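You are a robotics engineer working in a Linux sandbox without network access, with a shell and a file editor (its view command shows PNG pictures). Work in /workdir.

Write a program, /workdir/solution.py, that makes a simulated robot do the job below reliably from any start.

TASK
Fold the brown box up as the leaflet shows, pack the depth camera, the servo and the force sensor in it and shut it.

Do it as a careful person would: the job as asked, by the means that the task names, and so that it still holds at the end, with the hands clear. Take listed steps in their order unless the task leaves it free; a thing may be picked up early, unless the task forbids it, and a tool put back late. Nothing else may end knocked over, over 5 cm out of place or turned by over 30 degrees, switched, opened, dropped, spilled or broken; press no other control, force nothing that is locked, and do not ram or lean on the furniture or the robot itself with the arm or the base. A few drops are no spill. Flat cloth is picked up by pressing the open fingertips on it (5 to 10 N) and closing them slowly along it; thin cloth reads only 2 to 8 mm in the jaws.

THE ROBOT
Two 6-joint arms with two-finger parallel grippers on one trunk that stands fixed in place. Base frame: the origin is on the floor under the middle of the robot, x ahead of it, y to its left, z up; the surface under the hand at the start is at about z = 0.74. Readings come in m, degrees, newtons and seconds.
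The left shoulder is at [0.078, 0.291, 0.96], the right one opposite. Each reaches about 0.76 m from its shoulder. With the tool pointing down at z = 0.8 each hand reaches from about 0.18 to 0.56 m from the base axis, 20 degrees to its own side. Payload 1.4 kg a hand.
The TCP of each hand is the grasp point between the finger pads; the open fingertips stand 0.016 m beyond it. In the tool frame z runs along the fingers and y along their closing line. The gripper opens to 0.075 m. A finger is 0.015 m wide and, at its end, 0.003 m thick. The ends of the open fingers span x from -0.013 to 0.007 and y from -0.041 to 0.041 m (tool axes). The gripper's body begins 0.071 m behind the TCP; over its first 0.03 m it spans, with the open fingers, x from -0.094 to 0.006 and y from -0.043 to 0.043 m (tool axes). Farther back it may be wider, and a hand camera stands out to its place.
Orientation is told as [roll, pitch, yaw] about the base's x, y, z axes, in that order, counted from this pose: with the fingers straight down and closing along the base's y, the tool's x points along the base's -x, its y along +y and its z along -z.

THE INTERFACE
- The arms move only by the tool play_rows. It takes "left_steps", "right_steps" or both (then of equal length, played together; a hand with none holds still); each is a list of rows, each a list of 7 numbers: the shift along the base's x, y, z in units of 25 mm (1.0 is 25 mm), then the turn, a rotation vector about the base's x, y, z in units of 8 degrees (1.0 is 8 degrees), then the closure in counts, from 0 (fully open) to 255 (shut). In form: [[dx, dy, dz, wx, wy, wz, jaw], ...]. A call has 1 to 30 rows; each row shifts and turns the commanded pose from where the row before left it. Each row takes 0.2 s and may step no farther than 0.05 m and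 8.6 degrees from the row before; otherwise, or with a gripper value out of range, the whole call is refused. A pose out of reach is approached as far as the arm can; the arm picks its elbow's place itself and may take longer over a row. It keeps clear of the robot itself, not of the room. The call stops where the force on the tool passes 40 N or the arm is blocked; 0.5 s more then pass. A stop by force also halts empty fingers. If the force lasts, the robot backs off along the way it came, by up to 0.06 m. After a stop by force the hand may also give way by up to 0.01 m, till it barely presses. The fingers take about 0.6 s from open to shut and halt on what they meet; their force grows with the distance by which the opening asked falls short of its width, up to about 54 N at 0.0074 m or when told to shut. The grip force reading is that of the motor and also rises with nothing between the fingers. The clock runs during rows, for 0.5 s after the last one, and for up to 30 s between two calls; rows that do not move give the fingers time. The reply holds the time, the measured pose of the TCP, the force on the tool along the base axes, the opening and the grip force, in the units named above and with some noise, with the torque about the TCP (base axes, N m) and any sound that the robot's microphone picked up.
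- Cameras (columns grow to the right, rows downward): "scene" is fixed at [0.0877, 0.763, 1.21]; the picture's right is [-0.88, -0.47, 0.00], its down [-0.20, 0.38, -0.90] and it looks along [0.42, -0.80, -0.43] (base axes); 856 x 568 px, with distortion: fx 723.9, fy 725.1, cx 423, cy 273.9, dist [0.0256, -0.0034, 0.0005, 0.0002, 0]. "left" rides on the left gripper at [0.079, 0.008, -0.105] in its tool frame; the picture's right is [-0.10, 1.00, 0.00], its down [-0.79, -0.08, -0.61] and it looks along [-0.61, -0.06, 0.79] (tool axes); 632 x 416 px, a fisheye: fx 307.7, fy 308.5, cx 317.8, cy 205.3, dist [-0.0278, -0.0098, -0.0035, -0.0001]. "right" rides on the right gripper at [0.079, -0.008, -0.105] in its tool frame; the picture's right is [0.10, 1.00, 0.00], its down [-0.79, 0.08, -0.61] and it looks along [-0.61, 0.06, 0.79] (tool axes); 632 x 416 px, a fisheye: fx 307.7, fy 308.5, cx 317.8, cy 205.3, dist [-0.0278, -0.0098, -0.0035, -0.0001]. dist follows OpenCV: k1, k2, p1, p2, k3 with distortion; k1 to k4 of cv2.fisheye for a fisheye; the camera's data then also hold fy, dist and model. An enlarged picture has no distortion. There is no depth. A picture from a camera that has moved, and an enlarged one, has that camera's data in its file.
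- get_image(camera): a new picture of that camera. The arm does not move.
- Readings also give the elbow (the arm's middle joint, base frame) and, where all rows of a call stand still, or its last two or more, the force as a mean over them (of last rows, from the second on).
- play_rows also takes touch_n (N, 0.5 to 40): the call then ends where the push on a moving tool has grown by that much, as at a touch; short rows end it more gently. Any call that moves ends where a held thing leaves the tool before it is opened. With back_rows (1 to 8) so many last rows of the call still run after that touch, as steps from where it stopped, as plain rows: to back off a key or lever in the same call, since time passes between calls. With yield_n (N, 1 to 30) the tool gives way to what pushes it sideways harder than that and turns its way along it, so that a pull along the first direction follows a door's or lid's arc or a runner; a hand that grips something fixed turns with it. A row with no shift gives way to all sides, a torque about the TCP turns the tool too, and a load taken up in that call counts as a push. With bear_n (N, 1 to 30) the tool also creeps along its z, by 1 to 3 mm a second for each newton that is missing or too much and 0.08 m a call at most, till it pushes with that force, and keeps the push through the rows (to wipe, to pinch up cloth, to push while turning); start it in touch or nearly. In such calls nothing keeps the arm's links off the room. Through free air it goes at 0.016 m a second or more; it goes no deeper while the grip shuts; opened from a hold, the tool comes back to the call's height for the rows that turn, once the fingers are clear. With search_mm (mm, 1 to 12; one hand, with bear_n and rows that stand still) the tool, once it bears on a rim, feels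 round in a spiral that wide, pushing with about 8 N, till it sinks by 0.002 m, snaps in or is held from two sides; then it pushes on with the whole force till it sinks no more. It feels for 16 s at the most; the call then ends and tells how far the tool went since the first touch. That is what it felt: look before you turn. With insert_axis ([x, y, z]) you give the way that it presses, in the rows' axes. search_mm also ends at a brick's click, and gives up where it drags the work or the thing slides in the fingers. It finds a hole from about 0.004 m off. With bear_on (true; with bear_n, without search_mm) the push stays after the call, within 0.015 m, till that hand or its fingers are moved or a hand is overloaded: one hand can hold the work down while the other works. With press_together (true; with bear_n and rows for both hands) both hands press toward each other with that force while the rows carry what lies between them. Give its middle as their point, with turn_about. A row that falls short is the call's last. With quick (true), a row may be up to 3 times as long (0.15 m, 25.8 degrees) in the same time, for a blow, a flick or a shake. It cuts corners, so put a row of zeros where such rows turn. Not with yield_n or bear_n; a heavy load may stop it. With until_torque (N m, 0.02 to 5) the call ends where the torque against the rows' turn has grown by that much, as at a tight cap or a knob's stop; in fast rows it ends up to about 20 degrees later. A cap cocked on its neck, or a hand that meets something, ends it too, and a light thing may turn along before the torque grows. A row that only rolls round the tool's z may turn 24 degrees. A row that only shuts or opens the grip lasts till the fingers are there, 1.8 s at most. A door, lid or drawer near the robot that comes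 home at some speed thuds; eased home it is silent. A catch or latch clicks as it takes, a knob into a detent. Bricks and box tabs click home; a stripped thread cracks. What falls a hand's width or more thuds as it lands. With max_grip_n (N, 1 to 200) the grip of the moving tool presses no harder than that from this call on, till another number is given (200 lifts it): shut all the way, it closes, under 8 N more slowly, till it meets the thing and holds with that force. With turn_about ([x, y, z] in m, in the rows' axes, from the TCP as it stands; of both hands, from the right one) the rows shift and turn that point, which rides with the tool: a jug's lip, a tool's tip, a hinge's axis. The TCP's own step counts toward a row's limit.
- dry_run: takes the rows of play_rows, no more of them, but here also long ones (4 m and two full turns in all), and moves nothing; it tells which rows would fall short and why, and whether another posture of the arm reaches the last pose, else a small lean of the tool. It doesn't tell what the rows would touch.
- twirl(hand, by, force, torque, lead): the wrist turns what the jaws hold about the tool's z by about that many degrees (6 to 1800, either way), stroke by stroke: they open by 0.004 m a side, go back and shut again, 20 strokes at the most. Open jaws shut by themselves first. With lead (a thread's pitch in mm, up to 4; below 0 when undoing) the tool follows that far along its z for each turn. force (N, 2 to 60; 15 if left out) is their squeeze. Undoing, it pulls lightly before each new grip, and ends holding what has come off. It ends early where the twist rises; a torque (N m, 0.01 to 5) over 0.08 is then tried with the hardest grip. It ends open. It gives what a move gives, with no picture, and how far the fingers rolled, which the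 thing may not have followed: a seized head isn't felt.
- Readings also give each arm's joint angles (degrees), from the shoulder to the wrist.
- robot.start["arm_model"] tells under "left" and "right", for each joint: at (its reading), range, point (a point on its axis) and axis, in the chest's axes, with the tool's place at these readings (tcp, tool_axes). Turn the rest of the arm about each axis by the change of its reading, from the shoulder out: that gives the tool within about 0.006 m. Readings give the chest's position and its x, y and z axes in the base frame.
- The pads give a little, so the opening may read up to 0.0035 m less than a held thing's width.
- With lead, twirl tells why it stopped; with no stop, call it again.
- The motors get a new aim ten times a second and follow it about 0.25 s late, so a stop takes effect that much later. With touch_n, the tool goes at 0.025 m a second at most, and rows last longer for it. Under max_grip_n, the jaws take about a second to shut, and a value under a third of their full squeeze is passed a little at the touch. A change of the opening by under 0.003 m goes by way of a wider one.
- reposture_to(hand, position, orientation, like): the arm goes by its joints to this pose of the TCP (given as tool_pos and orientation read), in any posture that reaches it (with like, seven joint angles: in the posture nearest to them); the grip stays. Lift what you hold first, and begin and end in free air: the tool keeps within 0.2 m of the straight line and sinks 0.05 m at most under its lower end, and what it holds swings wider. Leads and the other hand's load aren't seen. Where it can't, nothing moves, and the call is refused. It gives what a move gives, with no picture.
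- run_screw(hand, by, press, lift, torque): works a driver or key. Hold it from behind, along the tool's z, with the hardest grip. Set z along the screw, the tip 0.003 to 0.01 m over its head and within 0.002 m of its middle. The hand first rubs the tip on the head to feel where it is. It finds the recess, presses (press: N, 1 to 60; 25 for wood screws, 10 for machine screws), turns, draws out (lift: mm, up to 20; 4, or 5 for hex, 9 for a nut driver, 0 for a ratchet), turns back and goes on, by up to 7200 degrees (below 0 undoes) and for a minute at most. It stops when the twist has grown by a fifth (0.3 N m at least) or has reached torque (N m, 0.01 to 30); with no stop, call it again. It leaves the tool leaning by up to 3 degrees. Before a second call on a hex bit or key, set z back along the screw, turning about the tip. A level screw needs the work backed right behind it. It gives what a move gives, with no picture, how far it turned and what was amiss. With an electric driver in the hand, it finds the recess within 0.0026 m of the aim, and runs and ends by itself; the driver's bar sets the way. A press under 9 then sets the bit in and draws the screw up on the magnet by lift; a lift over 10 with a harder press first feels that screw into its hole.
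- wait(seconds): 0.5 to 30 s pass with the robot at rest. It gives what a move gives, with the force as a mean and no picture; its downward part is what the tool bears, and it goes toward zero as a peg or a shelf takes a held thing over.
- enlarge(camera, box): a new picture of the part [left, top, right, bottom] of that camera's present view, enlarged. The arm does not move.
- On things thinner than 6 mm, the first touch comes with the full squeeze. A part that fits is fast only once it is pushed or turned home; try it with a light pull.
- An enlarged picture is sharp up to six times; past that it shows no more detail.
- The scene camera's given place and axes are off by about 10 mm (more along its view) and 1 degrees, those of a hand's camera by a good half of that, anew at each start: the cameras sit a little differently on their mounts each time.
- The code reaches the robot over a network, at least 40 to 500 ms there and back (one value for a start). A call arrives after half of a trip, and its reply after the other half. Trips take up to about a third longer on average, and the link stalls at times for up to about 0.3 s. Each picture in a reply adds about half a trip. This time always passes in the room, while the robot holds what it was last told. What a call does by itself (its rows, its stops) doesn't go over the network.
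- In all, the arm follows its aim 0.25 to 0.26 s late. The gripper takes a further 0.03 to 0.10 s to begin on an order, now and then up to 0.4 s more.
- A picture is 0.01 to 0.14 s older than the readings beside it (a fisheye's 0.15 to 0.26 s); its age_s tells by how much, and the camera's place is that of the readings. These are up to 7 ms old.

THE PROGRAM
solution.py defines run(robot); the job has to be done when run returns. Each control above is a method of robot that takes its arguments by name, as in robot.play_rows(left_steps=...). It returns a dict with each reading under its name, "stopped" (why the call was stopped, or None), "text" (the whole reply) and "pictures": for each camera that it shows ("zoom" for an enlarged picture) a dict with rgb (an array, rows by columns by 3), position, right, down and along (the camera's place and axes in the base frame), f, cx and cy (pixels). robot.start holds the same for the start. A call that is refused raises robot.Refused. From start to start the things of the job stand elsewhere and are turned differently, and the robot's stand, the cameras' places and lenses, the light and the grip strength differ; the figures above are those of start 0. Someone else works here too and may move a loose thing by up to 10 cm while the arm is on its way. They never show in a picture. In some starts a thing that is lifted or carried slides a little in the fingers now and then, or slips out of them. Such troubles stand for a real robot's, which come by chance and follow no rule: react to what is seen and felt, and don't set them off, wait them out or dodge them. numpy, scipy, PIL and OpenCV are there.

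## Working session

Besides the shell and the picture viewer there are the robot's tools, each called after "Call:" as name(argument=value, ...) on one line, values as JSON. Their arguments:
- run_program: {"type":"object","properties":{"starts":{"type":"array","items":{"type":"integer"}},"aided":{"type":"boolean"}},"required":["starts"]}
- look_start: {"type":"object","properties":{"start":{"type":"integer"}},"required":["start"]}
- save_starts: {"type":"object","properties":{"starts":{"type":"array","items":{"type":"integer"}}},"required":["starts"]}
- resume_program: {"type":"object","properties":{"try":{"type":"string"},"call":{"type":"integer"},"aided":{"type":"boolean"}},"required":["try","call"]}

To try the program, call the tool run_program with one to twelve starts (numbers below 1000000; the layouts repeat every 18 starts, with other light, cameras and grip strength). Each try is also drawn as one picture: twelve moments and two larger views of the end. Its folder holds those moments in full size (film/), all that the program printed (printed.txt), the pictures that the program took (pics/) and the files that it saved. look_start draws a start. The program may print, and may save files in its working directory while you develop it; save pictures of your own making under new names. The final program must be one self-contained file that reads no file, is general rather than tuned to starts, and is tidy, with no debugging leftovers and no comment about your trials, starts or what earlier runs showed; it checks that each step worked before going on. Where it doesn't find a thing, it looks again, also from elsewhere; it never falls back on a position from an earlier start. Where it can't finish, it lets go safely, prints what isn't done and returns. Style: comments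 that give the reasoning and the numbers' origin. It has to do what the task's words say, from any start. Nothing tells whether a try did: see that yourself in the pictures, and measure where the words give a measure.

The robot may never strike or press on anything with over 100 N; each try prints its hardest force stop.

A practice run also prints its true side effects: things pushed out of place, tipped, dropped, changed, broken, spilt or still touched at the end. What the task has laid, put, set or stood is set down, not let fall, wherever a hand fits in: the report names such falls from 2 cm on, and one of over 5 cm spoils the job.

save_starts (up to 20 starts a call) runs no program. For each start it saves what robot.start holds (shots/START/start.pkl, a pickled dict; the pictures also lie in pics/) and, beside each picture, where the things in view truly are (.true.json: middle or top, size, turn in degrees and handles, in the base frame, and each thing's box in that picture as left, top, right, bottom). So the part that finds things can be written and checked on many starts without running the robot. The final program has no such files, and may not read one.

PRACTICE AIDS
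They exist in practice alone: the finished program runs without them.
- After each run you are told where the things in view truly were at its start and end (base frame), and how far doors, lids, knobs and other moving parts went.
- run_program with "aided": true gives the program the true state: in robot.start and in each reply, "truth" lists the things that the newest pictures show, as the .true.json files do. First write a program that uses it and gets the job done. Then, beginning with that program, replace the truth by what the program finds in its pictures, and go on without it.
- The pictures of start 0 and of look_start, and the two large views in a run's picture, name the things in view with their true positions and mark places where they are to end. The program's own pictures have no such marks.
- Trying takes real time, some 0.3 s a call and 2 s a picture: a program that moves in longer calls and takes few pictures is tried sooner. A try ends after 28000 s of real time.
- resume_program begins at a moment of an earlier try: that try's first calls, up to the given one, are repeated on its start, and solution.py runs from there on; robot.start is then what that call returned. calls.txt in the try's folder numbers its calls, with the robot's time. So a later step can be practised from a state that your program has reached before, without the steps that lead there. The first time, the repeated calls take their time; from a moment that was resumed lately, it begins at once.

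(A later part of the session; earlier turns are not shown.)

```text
truly, parts that move: brown box right front ear turns from 90 (shut) to 0 (open) degrees: -0 at the start, -8.9 to 150.7 on the way, 89.6 at the end; brown box inner wall turns from 90 (shut) to 0 (open) degrees: 0 at the start, 0 to 110.4 on the way, 97.4 at the end; brown box wall top turns from 90 (shut) to 0 (open) degrees: -0 at the start, -0.2 to 98.1 on the way, 81.5 at the end; brown box front wall turns from 90 (shut) to 0 (open) degrees: -0 at the start, -0.3 to 91.3 on the way, 89.4 at the end; brown box right back ear turns from 90 (shut) to 0 (open) degrees: 0 at the start, -8.9 to 149.6 on the way, 85.7 at the end; brown box right side turns from 90 (shut) to 0 (open) degrees: 0 at the start, 0 to 139.1 on the way, 89.7 at the end; brown box right lid wing turns from 90 (shut) to 0 (open) degrees: 0 at the start, 0 to 146.5 on the way, 87 at the end; brown box left front ear turns from 90 (shut) to 0 (open) degrees: -0 at the start, -9.6 to 155.4 on the way, 89.6 at the end
fold a wing in: the box is not as it was expected; looking again
fold a wing in: the box is not as it was expected; looking again
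fold a wing in: the box is not as it was expected; looking again
fold a wing in: the box is not as it was expected; looking again
fold a wing in: the box is not as it was expected; looking again
fold a wing in: the box is not as it was expected; looking again
fold a wing in: the box is not as it was expected; looking again
fold a wing in: the box is not as it was expected; looking again
fold a wing in: the box is not as it was expected; looking again
fold a wing in: the box is not as it was expected; looking again
fold a wing in: the box is not as it was expected; looking again
fold a wing in: the box is not as it was expected; looking again

start 117: the program ran to its end; ended at 2108 s after 1223 calls; force stops 2, the hardest at 40 N; side effects: none; picture: runs/073_start117/film.png
truly, at the start (base frame, m): brown box middle [0.448, 0.078, 0.741], turned 157.0 degrees; depth camera middle [0.549, -0.3, 0.75], turned 81.0 degrees; brown box inside top [0.448, 0.076, 0.743], turned 157.0 degrees; servo middle [0.317, 0.255, 0.75], turned -45.0 degrees; force sensor middle [0.551, 0.241, 0.749], turned 119.0 degrees; brown box right lid wing middle [0.283, -0.049, 0.741], turned to 0.0 degrees (shut 90.0, open 0.0); brown box right front ear middle [0.379, 0.209, 0.741], turned to -0.0 degrees (shut 90.0, open 0.0); brown box right side middle [0.343, 0.122, 0.741], turned to 0.0 degrees (shut 90.0, open 0.0); brown box right back ear middle [0.308, 0.037, 0.741], turned to 0.0 degrees (shut 90.0, open 0.0); brown box lid middle [0.38, -0.087, 0.741], turned to 0.0 degrees (shut 90.0, open 0.0); brown box lid flap middle [0.348, -0.163, 0.741], turned to 0.0 degrees (shut 90.0, open 0.0); brown box front wall middle [0.484, 0.162, 0.741], turned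 to -0.0 degrees (shut 90.0, open 0.0); brown box wall top middle [0.494, 0.186, 0.741], turned to -0.0 degrees (shut 90.0, open 0.0); brown box inner wall middle [0.503, 0.21, 0.741], turned to 0.0 degrees (shut 90.0, open 0.0); brown box back wall middle [0.413, -0.007, 0.741], turned to -0.0 degrees (shut 90.0, open 0.0); brown box left lid wing middle [0.474, -0.129, 0.741], turned to 0.0 degrees (shut 90.0, open 0.0)
truly, at the end (base frame, m): brown box middle [0.416, 0.072, 0.741], turned -179.0 degrees; brown box inside top [0.416, 0.071, 0.743], turned -179.0 degrees; brown box wall top middle [0.415, 0.138, 0.787], turned to 82.4 degrees (shut 90.0, open 0.0); brown box front wall middle [0.415, 0.142, 0.764], turned to 89.5 degrees (shut 90.0, open 0.0); brown box inner wall middle [0.415, 0.135, 0.765], turned to 97.4 degrees (shut 90.0, open 0.0); brown box lid flap middle [0.415, 0.13, 0.767], turned to 85.4 degrees (shut 90.0, open 0.0); brown box right side middle [0.324, 0.071, 0.764], turned to 90.5 degrees (shut 90.0, open 0.0); brown box right lid wing middle [0.328, 0.067, 0.769], turned to 87.8 degrees (shut 90.0, open 0.0); brown box lid middle [0.416, 0.065, 0.786], turned to 93.3 degrees (shut 90.0, open 0.0)
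truly, parts that move: brown box right lid wing turns from 90 (shut) to 0 (open) degrees: 0 at the start, 0 to 147.2 on the way, 87.8 at the end; brown box right front ear turns from 90 (shut) to 0 (open) degrees: -0 at the start, -11.8 to 153.7 on the way, 89.6 at the end; brown box right side turns from 90 (shut) to 0 (open) degrees: 0 at the start, 0 to 140.4 on the way, 90.5 at the end; brown box right back ear turns from 90 (shut) to 0 (open) degrees: 0 at the start, -11.8 to 148.6 on the way, 89.4 at the end; brown box lid turns from 90 (shut) to 0 (open) degrees: 0 at the start, -0.5 to 93.3 on the way, 93.3 at the end; brown box lid flap turns from 90 (shut) to 0 (open) degrees: 0 at the start, 0 to 106.5 on the way, 85.4 at the end; brown box front wall turns from 90 (shut) to 0 (open) degrees: -0 at the start, -0.3 to 90.8 on the way, 89.5 at the end; brown box wall top turns from 90 (shut) to 0 (open) degrees: -0 at the start, -0.6 to 97.8 on the way, 82.4 at the end

start 119: the program ran to its end; ended at 2013 s after 1202 calls; force stops 1, the hardest at 40 N; side effects: none; picture: runs/073_start119/film.png
truly, at the start (base frame, m): brown box middle [0.453, -0.004, 0.741], turned -24.0 degrees; depth camera middle [0.295, -0.354, 0.75], turned -50.0 degrees; brown box inside top [0.453, -0.002, 0.743], turned -24.0 degrees; servo middle [0.266, 0.202, 0.75], turned 32.0 degrees; force sensor middle [0.45, 0.329, 0.749], turned -95.0 degrees; brown box left front ear middle [0.31, -0.044, 0.741], turned to -0.0 degrees (shut 90.0, open 0.0); brown box inner wall middle [0.395, -0.135, 0.741], turned to 0.0 degrees (shut 90.0, open 0.0); brown box wall top middle [0.406, -0.111, 0.741], turned to -0.0 degrees (shut 90.0, open 0.0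); brown box front wall middle [0.416, -0.088, 0.741], turned to -0.0 degrees (shut 90.0, open 0.0); brown box left side middle [0.348, 0.042, 0.741], turned to 0.0 degrees (shut 90.0, open 0.0); brown box left back ear middle [0.385, 0.126, 0.741], turned to 0.0 degrees (shut 90.0, open 0.0); brown box left lid wing middle [0.43, 0.204, 0.741], turned to 0.0 degrees (shut 90.0, open 0.0); brown box right front ear middle [0.52, -0.136, 0.741], turned to -0.0 degrees (shut 90.0, open 0.0); brown box back wall middle [0.489, 0.081, 0.741], turned to -0.0 degrees (shut 90.0, open 0.0); brown box right side middle [0.557, -0.049, 0.741], turned to 0.0 degrees (shut 90.0, open 0.0); brown box lid middle [0.524, 0.16, 0.741], turned to -0.0 degrees (shut 90.0, open 0.0)
truly, at the end (base frame, m): brown box middle [0.383, -0.1, 0.741], turned 43.0 degrees; depth camera middle [0.36, -0.078, 0.753], turned 43.0 degrees; brown box inside top [0.382, -0.099, 0.743], turned 43.0 degrees; servo middle [0.374, -0.141, 0.753], turned -36.0 degrees; force sensor middle [0.448, -0.09, 0.752], turned -149.0 degrees; brown box wall top middle [0.428, -0.149, 0.787], turned to 81.7 degrees (shut 90.0, open 0.0); brown box inner wall middle [0.426, -0.146, 0.765], turned to 97.2 degrees (shut 90.0, open 0.0); brown box right side middle [0.451, -0.038, 0.764], turned to 88.9 degrees (shut 90.0, open 0.0); brown box front wall middle [0.43, -0.151, 0.764], turned to 89.4 degrees (shut 90.0, open 0.0); brown box right back ear middle [0.387, -0.006, 0.764], turned to 86.6 degrees (shut 90.0, open 0.0); brown box back wall middle [0.325, -0.037, 0.756], turned to 39.6 degrees (shut 90.0, open 0.0); brown box left side middle [0.316, -0.162, 0.764], turned to 90.2 degrees (shut 90.0, open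 0.0); brown box left back ear middle [0.289, -0.096, 0.764], turned to 86.1 degrees (shut 90.0, open 0.0); brown box right lid wing middle [0.348, 0.064, 0.826], turned to 94.2 degrees (shut 90.0, open 0.0); brown box lid middle [0.279, 0.012, 0.811], turned to -0.4 degrees (shut 90.0, open 0.0); brown box left lid wing middle [0.221, -0.053, 0.826], turned to 90.7 degrees (shut 90.0, open 0.0)
truly, parts that move: brown box left front ear turns from 90 (shut) to 0 (open) degrees: -0 at the start, -10.4 to 158.2 on the way, 89.6 at the end; brown box inner wall turns from 90 (shut) to 0 (open) degrees: 0 at the start, 0 to 110.4 on the way, 97.2 at the end; brown box wall top turns from 90 (shut) to 0 (open) degrees: -0 at the start, -0.2 to 96.9 on the way, 81.7 at the end; brown box front wall turns from 90 (shut) to 0 (open) degrees: -0 at the start, -0.3 to 90.6 on the way, 89.4 at the end; brown box left side turns from 90 (shut) to 0 (open) degrees: 0 at the start, 0 to 139.7 on the way, 90.2 at the end; brown box left back ear turns from 90 (shut) to 0 (open) degrees: 0 at the start, -10.4 to 150.2 on the way, 86.1 at the end; brown box left lid wing turns from 90 (shut) to 0 (open) degrees: 0 at the start, 0 to 152.7 on the way, 90.7 at the end; brown box right front ear turns from 90 (shut) to 0 (open) degrees: -0 at the start, -11.3 to 156.9 on the way, 89.6 at the end
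pack the servo: the fingers met something on their way to the servo; looking again
pack the force sensor: the fingers met something on their way to the force sensor; looking again

start 121: the program ran to its end; ended at 2272 s after 1384 calls; force stops 0; side effects: none; picture: runs/073_start121/film.png
truly, at the start (base frame, m): brown box middle [0.408, -0.125, 0.741], turned 169.0 degrees; depth camera middle [0.255, -0.418, 0.75], turned 14.0 degrees; brown box inside top [0.407, -0.127, 0.743], turned 169.0 degrees; servo middle [0.341, 0.161, 0.75], turned 70.0 degrees; force sensor middle [0.219, 0.08, 0.749], turned -134.0 degrees; brown box right back ear middle [0.278, -0.193, 0.741], turned to 0.0 degrees (shut 90.0, open 0.0); brown box back wall middle [0.39, -0.215, 0.741], turned to -0.0 degrees (shut 90.0, open 0.0); brown box right lid wing middle [0.271, -0.283, 0.741], turned to 0.0 degrees (shut 90.0, open 0.0); brown box lid middle [0.373, -0.3, 0.741], turned to -0.0 degrees (shut 90.0, open 0.0); brown box right side middle [0.296, -0.103, 0.741], turned to 0.0 degrees (shut 90.0, open 0.0); brown box right front ear middle [0.314, -0.011, 0.741], turned to -0.0 degrees (shut 90.0, open 0.0); brown box lid flap middle [0.357, -0.381, 0.741], turned to 0.0 degrees (shut 90.0, open 0.0); brown box left back ear middle [0.502, -0.237, 0.741], turned to 0.0 degrees (shut 90.0, open 0.0); brown box left lid wing middle [0.474, -0.323, 0.741], turned to 0.0 degrees (shut 90.0, open 0.0); brown box wall top middle [0.43, -0.01, 0.741], turned to -0.0 degrees (shut 90.0, open 0.0); brown box front wall middle [0.425, -0.035, 0.741], turned to -0.0 degrees (shut 90.0, open 0.0)
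truly, at the end (base frame, m): brown box wall top middle [0.407, 0.147, 0.787], turned to 81.8 degrees (shut 90.0, open 0.0); brown box front wall middle [0.407, 0.15, 0.764], turned to 89.4 degrees (shut 90.0, open 0.0); brown box inner wall middle [0.407, 0.143, 0.765], turned to 97.2 degrees (shut 90.0, open 0.0); brown box lid flap middle [0.407, 0.138, 0.767], turned to 86.3 degrees (shut 90.0, open 0.0); brown box right side middle [0.318, 0.077, 0.764], turned to 90.0 degrees (shut 90.0, open 0.0); brown box right lid wing middle [0.323, 0.073, 0.769], turned to 89.3 degrees (shut 90.0, open 0.0); brown box lid middle [0.41, 0.074, 0.786], turned to 93.2 degrees (shut 90.0, open 0.0)
truly, parts that move: brown box right back ear turns from 90 (shut) to 0 (open) degrees: 0 at the start, -12.8 to 148.7 on the way, 89.4 at the end; brown box back wall turns from 90 (shut) to 0 (open) degrees: -0 at the start, -0.6 to 90.6 on the way, 87.2 at the end; brown box right lid wing turns from 90 (shut) to 0 (open) degrees: 0 at the start, 0 to 152 on the way, 89.3 at the end; brown box lid turns from 90 (shut) to 0 (open) degrees: -0 at the start, -0.4 to 93.2 on the way, 93.2 at the end; brown box right side turns from 90 (shut) to 0 (open) degrees: 0 at the start, 0 to 140.6 on the way, 90 at the end; brown box right front ear turns from 90 (shut) to 0 (open) degrees: -0 at the start, -12.8 to 155.7 on the way, 89.6 at the end; brown box lid flap turns from 90 (shut) to 0 (open) degrees: 0 at the start, 0 to 103.8 on the way, 86.3 at the end; brown box left back ear turns from 90 (shut) to 0 (open) degrees: 0 at the start, -3.5 to 152.3 on the way, 89.4 at the end

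start 124: the program ran to its end; ended at 1955 s after 1131 calls; force stops 1, the hardest at 40 N; side effects: none; picture: runs/073_start124/film.png
truly, at the start (base frame, m): brown box middle [0.427, -0.07, 0.741], turned -154.0 degrees; depth camera middle [0.444, -0.382, 0.75], turned 73.0 degrees; brown box inside top [0.427, -0.071, 0.743], turned -154.0 degrees; servo middle [0.357, 0.274, 0.75], turned 71.0 degrees; force sensor middle [0.479, 0.184, 0.749], turned -102.0 degrees; brown box right back ear middle [0.364, -0.201, 0.741], turned to 0.0 degrees (shut 90.0, open 0.0); brown box inner wall middle [0.365, 0.059, 0.741], turned to 0.0 degrees (shut 90.0, open 0.0); brown box back wall middle [0.466, -0.152, 0.741], turned to -0.0 degrees (shut 90.0, open 0.0); brown box right lid wing middle [0.412, -0.278, 0.741], turned to 0.0 degrees (shut 90.0, open 0.0); brown box right side middle [0.324, -0.119, 0.741], turned to 0.0 degrees (shut 90.0, open 0.0); brown box wall top middle [0.376, 0.037, 0.741], turned to -0.0 degrees (shut 90.0, open 0.0); brown box lid middle [0.504, -0.23, 0.741], turned to -0.0 degrees (shut 90.0, open 0.0); brown box front wall middle [0.387, 0.013, 0.741], turned to -0.0 degrees (shut 90.0, open 0.0); brown box right front ear middle [0.283, -0.034, 0.741], turned to -0.0 degrees (shut 90.0, open 0.0); brown box left front ear middle [0.488, 0.065, 0.741], turned to -0.0 degrees (shut 90.0, open 0.0); brown box lid flap middle [0.54, -0.304, 0.741], turned to 0.0 degrees (shut 90.0, open 0.0)
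truly, at the end (base frame, m): brown box middle [0.406, 0.081, 0.741], turned -178.0 degrees; brown box inside top [0.406, 0.079, 0.743], turned -178.0 degrees; brown box wall top middle [0.403, 0.147, 0.787], turned to 81.9 degrees (shut 90.0, open 0.0); brown box front wall middle [0.403, 0.15, 0.764], turned to 89.4 degrees (shut 90.0, open 0.0); brown box inner wall middle [0.404, 0.143, 0.765], turned to 97.2 degrees (shut 90.0, open 0.0); brown box lid flap middle [0.404, 0.138, 0.767], turned to 86.2 degrees (shut 90.0, open 0.0); brown box right side middle [0.314, 0.077, 0.764], turned to 89.5 degrees (shut 90.0, open 0.0); brown box right lid wing middle [0.319, 0.073, 0.769], turned to 87.7 degrees (shut 90.0, open 0.0); brown box lid middle [0.406, 0.074, 0.786], turned to 93.3 degrees (shut 90.0, open 0.0)
truly, parts that move: brown box right back ear turns from 90 (shut) to 0 (open) degrees: 0 at the start, -10 to 151 on the way, 89.4 at the end; brown box inner wall turns from 90 (shut) to 0 (open) degrees: 0 at the start, -0.4 to 109.6 on the way, 97.2 at the end; brown box back wall turns from 90 (shut) to 0 (open) degrees: -0 at the start, -0.7 to 90.6 on the way, 87.2 at the end; brown box right lid wing turns from 90 (shut) to 0 (open) degrees: 0 at the start, 0 to 148.2 on the way, 87.7 at the end; brown box right side turns from 90 (shut) to 0 (open) degrees: 0 at the start, 0 to 139.2 on the way, 89.5 at the end; brown box wall top turns from 90 (shut) to 0 (open) degrees: -0 at the start, -0.9 to 97.6 on the way, 81.9 at the end; brown box lid turns from 90 (shut) to 0 (open) degrees: -0 at the start, -0.4 to 93.3 on the way, 93.3 at the end; brown box front wall turns from 90 (shut) to 0 (open) degrees: -0 at the start, -0.4 to 90.5 on the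 way, 89.4 at the end
fold a side up: the left arm was held up on its way; looking again

start 125: the program ran to its end; ended at 2289 s after 1282 calls; force stops 0; side effects: none; picture: runs/073_start125/film.png
truly, at the start (base frame, m): brown box middle [0.486, 0.037, 0.741], turned 153.0 degrees; depth camera middle [0.566, -0.294, 0.75], turned 173.0 degrees; brown box inside top [0.485, 0.036, 0.743], turned 153.0 degrees; servo middle [0.688, 0.246, 0.75], turned 53.0 degrees; force sensor middle [0.47, 0.27, 0.749], turned -67.0 degrees; brown box right lid wing middle [0.311, -0.077, 0.741], turned to 0.0 degrees (shut 90.0, open 0.0); brown box lid middle [0.405, -0.122, 0.741], turned to -0.0 degrees (shut 90.0, open 0.0); brown box right front ear middle [0.427, 0.173, 0.741], turned to -0.0 degrees (shut 90.0, open 0.0); brown box lid flap middle [0.367, -0.195, 0.741], turned to 0.0 degrees (shut 90.0, open 0.0); brown box right back ear middle [0.343, 0.008, 0.741], turned to 0.0 degrees (shut 90.0, open 0.0); brown box right side middle [0.384, 0.089, 0.741], turned to 0.0 degrees (shut 90.0, open 0.0); brown box back wall middle [0.444, -0.045, 0.741], turned to -0.0 degrees (shut 90.0, open 0.0); brown box left lid wing middle [0.496, -0.171, 0.741], turned to 0.0 degrees (shut 90.0, open 0.0); brown box front wall middle [0.527, 0.119, 0.741], turned to -0.0 degrees (shut 90.0, open 0.0); brown box wall top middle [0.539, 0.142, 0.741], turned to -0.0 degrees (shut 90.0, open 0.0); brown box inner wall middle [0.55, 0.165, 0.741], turned to 0.0 degrees (shut 90.0, open 0.0)
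truly, at the end (base frame, m): brown box middle [0.437, 0.067, 0.741], turned -179.0 degrees; brown box wall top middle [0.436, 0.133, 0.787], turned to 81.2 degrees (shut 90.0, open 0.0); brown box front wall middle [0.436, 0.137, 0.764], turned to 89.4 degrees (shut 90.0, open 0.0); brown box inner wall middle [0.436, 0.13, 0.765], turned to 97.7 degrees (shut 90.0, open 0.0); brown box lid flap middle [0.436, 0.125, 0.768], turned to 86.5 degrees (shut 90.0, open 0.0); brown box right side middle [0.346, 0.066, 0.764], turned to 91.5 degrees (shut 90.0, open 0.0); brown box right lid wing middle [0.351, 0.062, 0.769], turned to 94.2 degrees (shut 90.0, open 0.0)
truly, parts that move: brown box right lid wing turns from 90 (shut) to 0 (open) degrees: 0 at the start, 0 to 158.3 on the way, 94.2 at the end; brown box lid turns from 90 (shut) to 0 (open) degrees: -0 at the start, -0.4 to 93 on the way, 93 at the end; brown box right front ear turns from 90 (shut) to 0 (open) degrees: -0 at the start, -12.7 to 152.5 on the way, 89.6 at the end; brown box lid flap turns from 90 (shut) to 0 (open) degrees: 0 at the start, 0 to 110.6 on the way, 86.5 at the end; brown box right back ear turns from 90 (shut) to 0 (open) degrees: 0 at the start, -12.6 to 151.6 on the way, 89.5 at the end; brown box right side turns from 90 (shut) to 0 (open) degrees: 0 at the start, 0 to 140.5 on the way, 91.5 at the end; brown box back wall turns from 90 (shut) to 0 (open) degrees: -0 at the start, -0.7 to 90.6 on the way, 87.2 at the end; brown box left lid wing turns from 90 (shut) to 0 (open) degrees: 0 at the start, 0 to 161.8 on the way, 95.4 at the end
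fold a wing in: the box is not as it was expected; looking again
fold a wing in: the box is not as it was expected; looking again
fold a wing in: the box is not as it was expected; looking again
fold a wing in: the box is not as it was expected; looking again
```

```bash
cd /workdir; mkdir -p keep073; cp -r src dev.py keep073/; ./ct 073
```

```text
108  lay drag s+:15,29,48,81,78/84 lay s-:25,80 drag s-:82 lay be+:87 be-:89 fe+:91 fe-:89 sqs-:83 to:17/-0+20 raise_f crease_ roll_ov recover raise_b lay rock w+:20,37,55,89 fl:27,48,64 lay w-:27,80,96 lay rock pack pack pack pack shut tuck_fl 2287 DONE
110  lay aside drag s+:13,29,66,77/81,78/83 lay s-:-2*,27,79,85 lay drag be+:85 be-:86 fe+:90 fe-:91 sqs-:85 to:16/-0+19 raise_f crease_ roll_ov recover raise_b lay rock w+:21,40,57,87 fl:25,48,63 lay w-:!T1597  recover w-:27,102/77!T1751  recover rock w-:95 lay rock pack pack pack shut tuck_fl 2237 DONE
112  lay aside aside drag s+:19,34,56,81 lay s-:24,77,83 lay be+:87 be-:88 fe+:88 fe-:91 sqs+:82 sqs-:84 to:10/-0+12,22/-0+25 raise_f crease_ roll_ov recover raise_b lay rock w+:-4/0,22,75,88 fl:22,45,61 lay w-:28,56,92 lay rock pack pack pack shut tuck_fl 1906 DONE
113  lay aside aside aside drag s+:18,36,56,76/80,82 lay s-:25,78*,85 lay drag be+:83/86,89 be-:86 fe+:87 fe-:92 sqs+:85 sqs-:86 to:17/-0+20 raise_f crease_ roll_ov recover raise_b lay rock w+:16,28,53,90 fl:24,46,64 lay w-:27,104/78!T2024  recover rock w-:95 lay rock pack pack pack shut tuck_fl 2547 DONE
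114  lay drag s+:19,37,52,77,77/81 lay s-:27,74,83 lay be+:84/87,87 be-:85 fe+:87 fe-:91 sqs+:82 sqs-:83 to:16/-0+19 raise_f crease_ roll_ov recover raise_b lay rock w+:16,30,66,90 fl:25,46,63 lay w-:27,66/77!T1512  recover w-:90 lay rock!T1641  recover rock pack pack pack pack shut tuck_fl 2025 DONE
115  lay aside drag s+:15,34,55,82 lay s-:26,79,83 lay be+:87 be-:88 fe+:87 fe-:90 sqs+:83 sqs-:83 to:15/-0+19 raise_f crease_ roll_ov recover raise_b lay rock w+:16,31,68,89 fl:27,49 lay w-:16,44,88 lay rock pack pack pack shut tuck_fl 1764 DONE
116  lay aside aside drag* drag* drag* drag s+:15,25,43,78,81 lay drag s-:28,78,79 lay be+:86 be-:90 fe+:87 fe-:90 sqs+:82 sqs-:81 to:15/-0+18 raise_f crease_ roll_ov latch recover raise_b lay aside aside rock w+:12,25,42,87 fl:21,50/45 lay rock w-:29,79,79!T1739  recover w-:71/80!T1802  recover w-:77!T1864  recover w-:77!T1923  recover w-:75/80!T1981  recover w-:76/80!T2039  recover w-:79!T2098  recover w-:78!T2156  recover w-:78!T2215  recover w-:79!T2274  recover w-:78!T2332  recover w-:78!T2392  recover 2420 EXC fold a wing in
117  lay aside aside drag s+:16,29*,68,78,81 lay s-:0,-1,-1,-1,-1*,29,78,81 lay be+:84,86 be-:87 fe+:89 fe-:90 sqs+:82 sqs-:81 to:16/-1+19 raise_f crease_ roll_ov recover raise_b lay rock w+:17,36,56,87 fl:21,45,63 lay w-:28,53,88 lay rock pack pack pack shut tuck_fl 2108 DONE
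119  lay aside drag s-:14,26,44,80,82 lay s+:24/28,76,84 lay drag be+:87 be-:85 fe+:91 fe-:92 sqs+:83 to:16/-0+19 raise_f crease_ roll_ov latch recover raise_b lay rock w-:17,34,55,91 fl:19,44,68/64 lay w+:24*,79,93 lay rock pack pack!T1656  recover pack pack pack pack pack pack pack!T1923  recover pack 2013 EXC pack the force sensor
121  lay aside aside drag drag s+:14,22,38,54,79,84 lay s-:-1,-0,-1,4,14,43,80,81 lay drag be+:82,87 be-:88 fe+:90 fe-:89 sqs-:81 to:14/-1+18 raise_f crease_ roll_ov recover raise_b lay rock w+:-2,-1,19,36,56,90 fl:23,49 lay w-:28,57,88 lay rock pack pack pack pack shut tuck_fl 2271 DONE
124  lay aside aside drag drag s+:13,24,*!T315  recover s+:76/83,79/83 lay s-:22,78,82 lay be+:86 be-:85 fe+:91 fe-:90 sqs+:83 sqs-:83 to:16/-1+19 raise_f crease_ roll_ov recover raise_b lay rock w+:15,36,57,88 fl:29,50 lay w-:21,79,92 lay rock pack pack pack shut tuck_fl 1955 DONE
125  lay aside drag s+:14,27,68,76/84,83 lay drag s-:26,77,82 lay be+:86 be-:87 fe+:88 fe-:91 sqs-:83 to:16/-0+19 raise_f crease_ roll_ov recover raise_b lay rock w+:15,29,65,86,94 fl:23,47,64 lay rock w-:25,66/77!T1667  recover w-:78!T1735  recover w-:77!T1799  recover w-:75!T1859  recover w-:96 lay rock pack pack pack shut tuck_fl 2288 DONE
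```

```bash
cd /workdir; cat src/c_track.py; sed -n '/^class Shape/,$p' src/b_box.py; cat rv.py
```

```text
# ---------------------------------------------------------------- seeing
APEXES = np.array([[4.7, -39.8, 16], [4.7, 39.8, 16]]) * MM    # the open fingers' corners, tool axes


def tint(pictures):
    """A camera's colour cast. The white table is the bluest large thing that it sees."""
    rgb = np.float32([picture['rgb'][::4, ::4] for picture in pictures]).reshape(-1, 3)
    rgb = rgb[rgb.max(1) < 245]
    white = np.median(rgb[rgb[:, 2] >= np.percentile(rgb[:, 2], 85)], 0)
    return white / white.mean()


def brownness(rgb):
    """Card gives about 0.2 in any light, the table and the fingers about 0."""
    return (rgb[..., 0] - rgb[..., 2]) / (rgb.sum(-1) + 20)


def square(size):
    return np.ones((size, size), np.uint8)


class View:
    """A picture of a hand's camera, with the arm's joints at that time. clear: where no hand can be."""

    def __init__(self, eye, picture, q, cast, clear=0):
        self.eye, self.q, self.lens = eye, q, Lens(picture)
        self.rgb = rgb = cv2.GaussianBlur(np.float32(picture['rgb']), (0, 0), 0.6) / np.float32(cast)
        soft = cv2.GaussianBlur(rgb, (0, 0), 1.0)
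        card = (brownness(soft) > 0.1) & (soft[..., 1] > 0.55 * soft[..., 0]) & (soft[..., 0] > 20)
        level = max(np.percentile(np.r_[0, soft[..., 0][card]], 70), 0.6 * np.percentile(soft, 95))
        # Hands hide what lies behind them, so nothing is concluded where the picture is dark grey.
        dark = np.uint8(~card & (soft.max(2) < 0.56 * level))
        dark = cv2.dilate(cv2.morphologyEx(dark, cv2.MORPH_OPEN, square(5)), square(7), borderValue=1)
        parts = cv2.connectedComponents(np.uint8(1 - dark * (1 - clear)))[1]
        # A patch amid the dark that holds no card may be a gleam on the hand.
        self.free = np.float32((parts > 0) & (np.bincount(parts.ravel(), card.ravel() + 0.005) > 30)[parts])
        self.card = (2 * np.float32(card) - 1) * self.free      # 1 card, -1 something else, 0 hidden


def edge_scores(view, at, normal, band, offsets, cut):
    """How well each edge's picture, shifted along its normal by each offset, is explained
    by: card, then a dark cut of band pixels, then anything else."""
    if len(at) == 0:
        return np.zeros((0, len(offsets)))
    blur = max(1.0, 0.8 * (offsets[1] - offsets[0]))
    s = -3 * blur + np.linspace(0, 1, 12) * (band[:, None] + 6 * blur)
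    card = 0.5 - 0.5 * np.tanh(0.85 * s / blur)
    beyond = 0.5 + 0.5 * np.tanh(0.85 * (s - band[:, None]) / blur)
    model = card + np.where(cut, 0.4, 1.0)[:, None] * (1 - card - beyond)
    basis = np.linalg.qr(np.stack([model, beyond], -1))[0]
    along = s[:, None, :, None] + offsets[None, :, None, None]
    pixels = at[:, None, None] + normal[:, None, None] * along
    seen = sample(view.rgb, pixels).astype(float)
    mean = seen.mean(2)
    gain = ((basis.transpose(0, 2, 1)[:, None] @ seen) ** 2).sum((2, 3)) / 12 - (mean ** 2).sum(-1)
    is_card = np.clip((brownness(seen[:, :, :2].mean(2)) - 0.06) / 0.05, 0, 1)
    return np.sqrt(np.maximum(gain, 0)) / (norm(mean) + 30) * is_card * sample(view.free, pixels[:, :, 8])


def finger_apex(bright, near):
    """The pixel of a fingertip, in the brightest of many pictures: only the hand stays dark."""
    left, top, zoom = int(near[0]) - 45, int(near[1]) - 40, 4
    patch = cv2.resize(bright[top:top + 100, left:left + 90], None, fx=zoom, fy=zoom)
    level = (np.percentile(patch[-20 * zoom:], 10) + np.median(patch[:50 * zoom])) / 2
    labels = cv2.connectedComponents(np.uint8(patch < level))[1]
    rows, cols = np.nonzero(labels == np.bincount(labels[-1], minlength=2)[1:].argmax() + 1)
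    tip = np.array([cols[rows < rows.min() + 3 * zoom].mean(), rows.min()])
    return (tip + 0.5) / zoom - 0.5 + [left, top]


class Tracker:
    """One iterated Kalman filter for both arms' errors and the box's state."""

    ARM = len(Chain.SPREAD)
    BOX = slice(2 * ARM, 2 * ARM + 5 + len(PANELS))
    PLACE = BOX.start + np.array([0, 1, 5])
    JITTER = np.r_[[0.5 * MM] * 3, [0.002] * 3]     # what the error model leaves unexplained
    SHARE = 0.7                                     # of the box's outline that a view must bear out

    def __init__(self, chains, mounts):
        self.chains, self.mounts, self.unhidden, self.fixed = chains, mounts, {}, {}
        self.share, self.tipped = self.SHARE, 0
        self.x = np.r_[Chain.USUAL, Chain.USUAL, np.zeros(11 + len(PANELS))]
        self.cov = np.diag(np.r_[Chain.SPREAD, Chain.SPREAD, [1e-4] * (5 + len(PANELS)), self.JITTER] ** 2)

    def arm_slice(self, eye):
        return slice(eye * self.ARM, (eye + 1) * self.ARM)

    def errors(self, eye):
        return self.x[self.arm_slice(eye)]

    def shape(self):
        return Shape(self.x[self.BOX].copy(), self.tipped)

    def swings(self):
        """Which way each panel swings with each crease, while the one that the box rests on stays."""
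        return HANGS_ON - self.tipped * HANGS_ON[PANELS['back'].index]

    def reset(self, index, value, spread):
        self.x[index] = value
        self.cov[index, :] = self.cov[:, index] = 0
        self.cov[index, index] = np.square(spread)

    def crease(self, name):
        return self.BOX.start + 5 + PANELS[name].index

    def spread(self, name):
        """How unsure a crease's angle is, in degrees."""
        return np.degrees(np.sqrt(self.cov[self.crease(name), self.crease(name)]))

    def guess(self, name, angle, spread):
        self.reset(self.crease(name), np.radians(angle), np.radians(spread))

    def loosen(self):
        """Since the last look the box may have been moved, and its bent creases may have crept."""
        self.reset(self.PLACE, self.x[self.PLACE], [0.02, 0.02, 0.1])
        creases = np.arange(self.BOX.start + 6, self.BOX.stop)
        self.cov[creases, creases] += (0.02 * (np.abs(self.x[creases]) > 0.02)) ** 2
        self.fix(self.fixed)

    def fix(self, angles):
        """From now on these creases can't move."""
        self.fixed = angles
        for name, angle in angles.items():
            self.guess(name, angle, 0.5)

    def camera(self, view, x=None):
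        """The camera's true place and axes, and its twist for each entry of the state."""
        x = self.x if x is None else x
        err, chain = x[self.arm_slice(view.eye)], self.chains[view.eye]
        p, R, axes, points = chain.true(view.q, err)
        at, facing = self.mounts[view.eye]
        R = rot(x[-3:]) @ R
        place = p + x[-6:-3] + R @ (at + err[17:20])
        twists = np.zeros((6, len(x)))
        twists[:, self.arm_slice(view.eye)] = np.hstack([
            spins(axes, points), shifts(np.eye(3)), spins(np.eye(3), points[0]),
            (spins(axes, points) * chain.levers(p, R, axes, points))[:, 1:], shifts(R.T), spins(R.T, place)])
        twists[:, -6:] = np.hstack([shifts(np.eye(3)), spins(np.eye(3), p)])
        return place, R @ rot(err[20:23]) @ facing, twists

    def correct(self, H, miss, noise):
        """A plain Kalman step for measurements that differ by miss from what was expected."""
        gain = self.cov @ H.T @ np.linalg.inv(H @ self.cov @ H.T + np.eye(len(miss)) * noise ** 2)
        self.x += gain @ miss
        self.cov -= gain @ H @ self.cov
        self.cov = (self.cov + self.cov.T) / 2

    def see_fingers(self, views):
        """Ties a camera to its hand by where its views show the open fingertips."""
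        eye, lens, bright = views[0].eye, views[0].lens, np.max([view.rgb.max(2) for view in views], 0)
        self.unhidden[eye] = np.float32(cv2.erode(np.uint8(bright > 0.55 * np.percentile(bright, 75)), square(9)))
        at, facing = self.mounts[eye]
        mount = np.arange(17, 23) + eye * self.ARM

        def apexes(err):
            return lens.pixels((APEXES - at - err[:3]) @ rot(err[3:]) @ facing).ravel()

        now = apexes(self.x[mount])
        H = np.zeros((4, len(self.x)))
        H[:, mount] = np.array([apexes(self.x[mount] + 1e-5 * way) - now for way in np.eye(6)]).T / 1e-5
        self.correct(H, np.r_[finger_apex(bright, now[:2]), finger_apex(bright, now[2:])] - now, 0.7)

    def silhouette(self, view, state):
        place, axes = view.camera
        shape, drawn = Shape(state, self.tipped), np.zeros(view.card.shape, np.uint8)
        points = np.einsum('nij,nj->ni', shape.R[RIM_PANEL], RIM_AT) + shape.t[RIM_PANEL]
        pixels = np.int32(view.lens.pixels((points - place) @ axes) * 4)
        for loop in np.split(pixels, np.flatnonzero(np.diff(RIM_PANEL)) + 1):
            cv2.fillPoly(drawn, [loop], 1, shift=2)
        return drawn

    def overlap(self, view, state):
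        """How well the box's silhouette in a state covers the card in the view, in pixels."""
        drawn = self.silhouette(view, state)
        return cv2.mean(view.card, drawn)[0] * cv2.countNonZero(drawn)

    def slide(self, view, x, first):
        """Moves the box over the table, in steps from first down, till its silhouette fits."""
        x = x.copy()
        view.camera = self.camera(view, x)[:2]
        state, best = x[self.BOX], self.overlap(view, x[self.BOX])
        way = rot(Z * state[5])[:2, 0]
        # Shifts, and turns about the front wall, the base and the lid.
        moves = np.array([[1, 0, 0], [0, 1, 0], [0.7, 0.7, 0], [0.7, -0.7, 0]] + [[*way * k, 6] for k in (-0.7, 0, 1)])
        while first > 1.5 * MM:
            tries = np.tile(state, (2 * len(moves), 1))
            tries[:, [0, 1, 5]] += np.vstack([moves, -moves]) * first
            scores = [self.overlap(view, tried) for tried in tries]
            if max(scores) > best + 30:
                state[:], best = tries[np.argmax(scores)], max(scores)
            else:
                first /= 2
        return x

    def sweep_lid(self, views):
        """Sets the back wall and the lid to where the silhouette fits best. From high above only the sum
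        of their angles shows well, so it is shared as they are folded: first the wall, then the lid."""
        creases, x, rated = [self.crease('back'), self.crease('lid')], self.x.copy(), []
        for view in views:
            view.camera = self.camera(view)[:2]
        for both in range(0, 181, 3):
            back = np.interp(both, [0, 44, 110, 160], [0, 44, 53, 87])
            x[creases] = np.radians([back, both - back])
            rated.append((sum(self.overlap(view, x[self.BOX]) for view in views), *x[creases]))
        self.reset(creases, max(rated)[1:], np.radians([2, 4]))

    def expect(self, view, x, panels=None):
        """The edges that the view should show in state x, and how they move with the state."""
        place, axes, twists = self.camera(view, x)
        shape = Shape(x[self.BOX], self.tipped)
        rim, far, out, along, use = shape.edges(place)

        def pixels(points):
            return view.lens.pixels((points - place) @ axes)

        use &= sample(view.free, pixels(rim)) > 0.99
        keep = np.flatnonzero(use if panels is None else use & panels[EDGE_PANEL])
        nearer = rim[keep] + np.where(EDGE_CUT[keep, None], -out[keep], 4 * unit(place - rim[keep])) * MM
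        keep = keep[~shape.hides(place, nearer, EDGE_PANEL[keep])]
        rim, far, out, along = rim[keep], far[keep], out[keep], along[keep]
        at = pixels(rim)
        slope = np.stack([pixels(rim + 1e-5 * way) - at for way in np.eye(3)], -1) / 1e-5
        normal = unit(np.einsum('nij,nj->ni', slope, along))[:, ::-1] * [1, -1]
        pull = np.einsum('ni,nij->nj', normal, slope)
        sign = np.sign((pull * out).sum(1))[:, None]
        normal, pull = normal * sign, pull * sign
        band = np.abs(dot(pull, far - rim))
        # A panel seen edge-on shows only its cut: then whichever side has card counts as its face.
        beyond = at + normal * band[:, None]
        swap = ((dot(out, unit(cross(cross(along, place - rim), along))) > 0.98)
                & (sample(view.card, beyond + 3 * normal) > sample(view.card, at - 3 * normal)))[:, None]
        at, normal, pull = np.where(swap, beyond, at), np.where(swap, -normal, normal), np.where(swap, -pull, pull)
        wrench = np.hstack([pull, cross(rim, pull)])
        H = -wrench @ twists
        H[:, self.BOX] = wrench @ shape.twists() * np.c_[np.ones((len(keep), 6)), self.swings()[EDGE_PANEL[keep]]]
        return keep, at, normal, band, H

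    def scan(self, view, x, name, angles, panels):
        """How well a view bears out each of a crease's angles, going by the edges of some panels."""
        x, k, scores = x.copy(), self.crease(name), []
        view.camera = self.camera(view, x)[:2]
        for x[k] in angles:
            keep, at, normal, band, _ = self.expect(view, x, panels)
            edges = edge_scores(view, at, normal, band, np.arange(-1.5, 1.6, 1), EDGE_CUT[keep]).max(1)
            crowd = np.exp(-(norm(at[:, None] - at) / 6) ** 2).sum(1)
            scores.append(((np.clip(edges / 0.12, 0, 1.5) - 0.35) / crowd).sum() + self.overlap(view, x[self.BOX]) / 60)
        return np.array(scores)

    def fit(self, view, x, reach, panels=None):
        """Fits the state to the view's edges, sought within each reach (pixels) in turn.
        Gives the state, its covariance, the edges in view and which of them were found."""
        x, prior = x.copy(), np.linalg.inv(self.cov)
        for radius in reach:
            keep, at, normal, band, H = self.expect(view, x, panels)
            step = max(0.5, radius / 12)
            offsets = np.arange(-radius, radius + 0.01, step)
            score = edge_scores(view, at, normal, band, offsets, EDGE_CUT[keep])
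            # Beyond an edge of the silhouette there should be no more card.
            view.camera, beyond = self.camera(view, x)[:2], at + normal * (band[:, None] + 4)
            outer = sample(self.silhouette(view, x[self.BOX]), beyond) == 0
            farther = beyond[:, None, None] + normal[:, None, None] * (offsets[:, None] + [1, 5, 9])[..., None]
            score *= 1 - 0.7 * outer[:, None] * (sample(view.card, farther).max(2) > 0)
            best = np.clip((score * (1 - 0.4 * (offsets / radius) ** 2)).argmax(1), 1, len(offsets) - 2)
            low, top, high = (score[np.arange(len(keep)), best + k] for k in (-1, 0, 1))
            miss = offsets[best] + step * np.clip(0.5 * (high - low) / np.maximum(2 * top - low - high, 1e-6), -1, 1)
            trust = np.clip((top - 0.02) / 0.06, 0, 1)
            # Neighbouring points err alike, so each counts for less than its own noise would allow.
            noise, change = max(2.0, radius / 2), np.zeros(len(x))
            for scale in (4, 2, 1, 1, 1):
                left = miss - H @ change
                weight = trust / (1 + (left / (scale * max(0.8, radius / 6))) ** 2) ** 2 / noise ** 2
                info = prior + (H.T * weight) @ H
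                change = np.linalg.solve(info, (H.T * weight) @ miss + prior @ (self.x - x))
            x += change
        return x, np.linalg.inv(info), keep, (np.abs(left) < 1.5 + 0.3 * band) & (trust > 0.3), outer

    def follow(self, *views):
        """Updates the state from views of the box at rest. False, with nothing changed, if none bears it out."""
        def hanging(names):
            return self.swings()[:, [PANELS[name].index - 1 for name in names]].any(1)

        doubt = [name for name in list(PANELS)[1:] if self.spread(name) > 5]
        before, fits = (self.x.copy(), self.cov.copy()), [self.x] * len(views)
        for first in (16 * MM, 64 * MM):
            self.reset(np.arange(-6, 0), 0, self.JITTER)
            fits = [self.fit(view, self.slide(view, x, first), (14, 8, 5), ~hanging(doubt))[0] for view, x in zip(views, fits)]
            for done, name in enumerate(doubt, 1):
                k, spread = self.crease(name), np.radians(self.spread(name))
                angles = self.x[k] + np.arange(-3 * spread, 3 * spread, np.radians(2))
                angles, panels = angles[(angles > -0.4) & (angles < 2.2)], hanging([name]) & ~hanging(doubt[done:])
                scores = sum(self.scan(view, x, name, angles, panels) for view, x in zip(views, fits))
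                for x in fits:
                    x[k] = angles[np.argmax(scores - ((angles - self.x[k]) / spread) ** 2)]
                self.reset(k, x[k], np.radians(2.5))
            borne = False
            for view, x in zip(views, fits):
                self.reset(np.arange(-6, 0), 0, self.JITTER)
                x, cov, keep, found, outer = self.fit(view, x, (8, 5, 3, 3))
                view.last = x, keep, found, outer
                if found[outer].sum() > max(40, self.share * outer.sum()):
                    self.x, self.cov, borne = x, cov, True
            if borne:
                return True
            self.x, self.cov = before[0].copy(), before[1].copy()
        return False
class Shape:
    """The box in one state: x, y, lift, two tilts, yaw, then each crease's angle (radians).
    It rests on its base (tipped 0), or is rocked over the back crease onto its back wall and lid (1)."""

    def __init__(self, state, tipped):
        self.state, self.tipped, self.origin = state, tipped, state[:3] + Z * TABLE
        self.angle = np.degrees(np.r_[0, state[6:]])
        level, back = rot([state[3], state[4], 0]) @ rot(Z * state[5]), PANELS['back']
        R = [level @ turn(back.axis, -tipped * self.angle[back.index])]
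        t = [self.origin + (level - R[0]) @ back.at]
        for panel in list(PANELS.values())[1:]:
            k = panel.parent.index
            R.append(R[k] @ rot(panel.axis * state[5 + panel.index]))
            t.append(t[k] + (R[k] - R[-1]) @ panel.at)
        self.R, self.t = np.array(R), np.array(t)

    def point(self, name, flat):
        """Where a panel's point, given in mm on the flat blank, now is."""
        k = PANELS[name].index
        return np.asarray(flat, float) * MM @ self.R[k].T + self.t[k]

    def local(self, point, name='base'):
        k = PANELS[name].index
        return (point - self.t[k]) @ self.R[k] / MM

    def twists(self):
        panels = list(PANELS.values())[1:]
        axes = np.array([self.R[p.index] @ p.axis for p in panels])
        points = np.array([self.R[p.index] @ p.at + self.t[p.index] for p in panels])
        return np.hstack([shifts(np.eye(3)), spins(np.eye(3), self.origin), spins(axes, points)])

    def hides(self, eye, points, own):
        """Which points (on the panels own) lie behind another panel."""
        hidden = np.zeros(len(points), bool)
        for panel in PANELS.values():
            k = panel.index
            e, p = (eye - self.t[k]) @ self.R[k], (points - self.t[k]) @ self.R[k]
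            for level in (0.2 * MM, (CARD - 0.2) * MM):
                part = (level - e[2]) / (p[:, 2] - e[2] + 1e-12)
                test = np.flatnonzero((part > 0) & (part < 1) & (own != k) & ~hidden)
                hidden[test] = inside(panel.outline, e[:2] + part[test, None] * (p[test] - e)[:, :2])
        return hidden

    def edges(self, eye):
        """The edge points as an eye sees them: the rim of the face that it sees, the far rim
        of the cut (the same where the cut is turned away), the way out, the way along, and
        whether it is an edge at all: a crease is round and shows only as a skyline."""
        R = self.R[EDGE_PANEL]
        mid = np.einsum('nij,nj->ni', R, EDGE_AT) + self.t[EDGE_PANEL]
        out, up = np.einsum('nij,nj->ni', R, EDGE_OUT), R[:, :, 2]
        along = cross(up, out)
        across = unit(cross(along, eye - mid))
        across *= np.sign(dot(across, out))[:, None]
        skyline = dot(across, np.einsum('nij,nj->ni', self.R[EDGE_PARENT], EDGE_OUT)) < 0
        face = np.where(EDGE_CUT[:, None], np.sign(dot(eye - mid, up))[:, None] * up, across) * CARD / 2 * MM
        shows = EDGE_CUT & (dot(eye - mid, out) > 0)
        return mid + face, np.where(shows[:, None], mid - face, mid + face), out, along, EDGE_CUT | skyline
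# rv.py RUN_startN:view ... : redo follow offline, draw to v/a.jpg
from off import *
def load(spec):
    d,n=spec.split(':'); D=pickle.load(open(f'runs/{d}/view{int(n):03d}.pkl','rb'))
    S=pickle.load(open(sorted(glob.glob(f'runs/{d}/state_*.pkl'))[-1],'rb')); J=Job(None,S['start']); T=J.tracker; T.x,T.cov=D['x'].copy(),D['cov'].copy(); T.tipped=D.get("tipped",0)
    T.unhidden={e:np.float32(m if m.shape[1]>200 else np.unpackbits(m,axis=1)) for e,m in S['unhidden'].items()}; load.args=D.get('more',[])+[D['args']]
    return T,[View(*a) for a in D.get('more',[])+[D['args']]],D['truth']
def errs(T,x,tr):
    S=Shape(x[T.BOX],T.tipped); b=tr['brown box']
    return np.r_[(x[T.PLACE][:2]-b['centre'][:2])*1e3,(np.degrees(x[T.PLACE][2])-b['yaw']+180)%360-180].round(),['%s=%.0f/%.0f%s'%(n,S.angle[PANELS[n].index],tr[k]['now'],'?'*tr[k]['old']) for k,n in NAMES.items() if k in tr and abs(S.angle[PANELS[n].index]-tr[k]['now'])>2.5]
if __name__=='__main__':
    ims=[]
    for spec in sys.argv[1:]:
        T,vs,tr=load(spec); ok=T.follow(*vs); print(spec,ok,*errs(T,vs[-1].last[0],tr))
        for v in vs[-2:]:
            x,keep,found,outer=v.last; ims.append(draw(T,v,x,found,keep,spec+' %d/%d'%(found[outer].sum(),outer.sum())))
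    sheet(ims,min(2,len(ims)))
```

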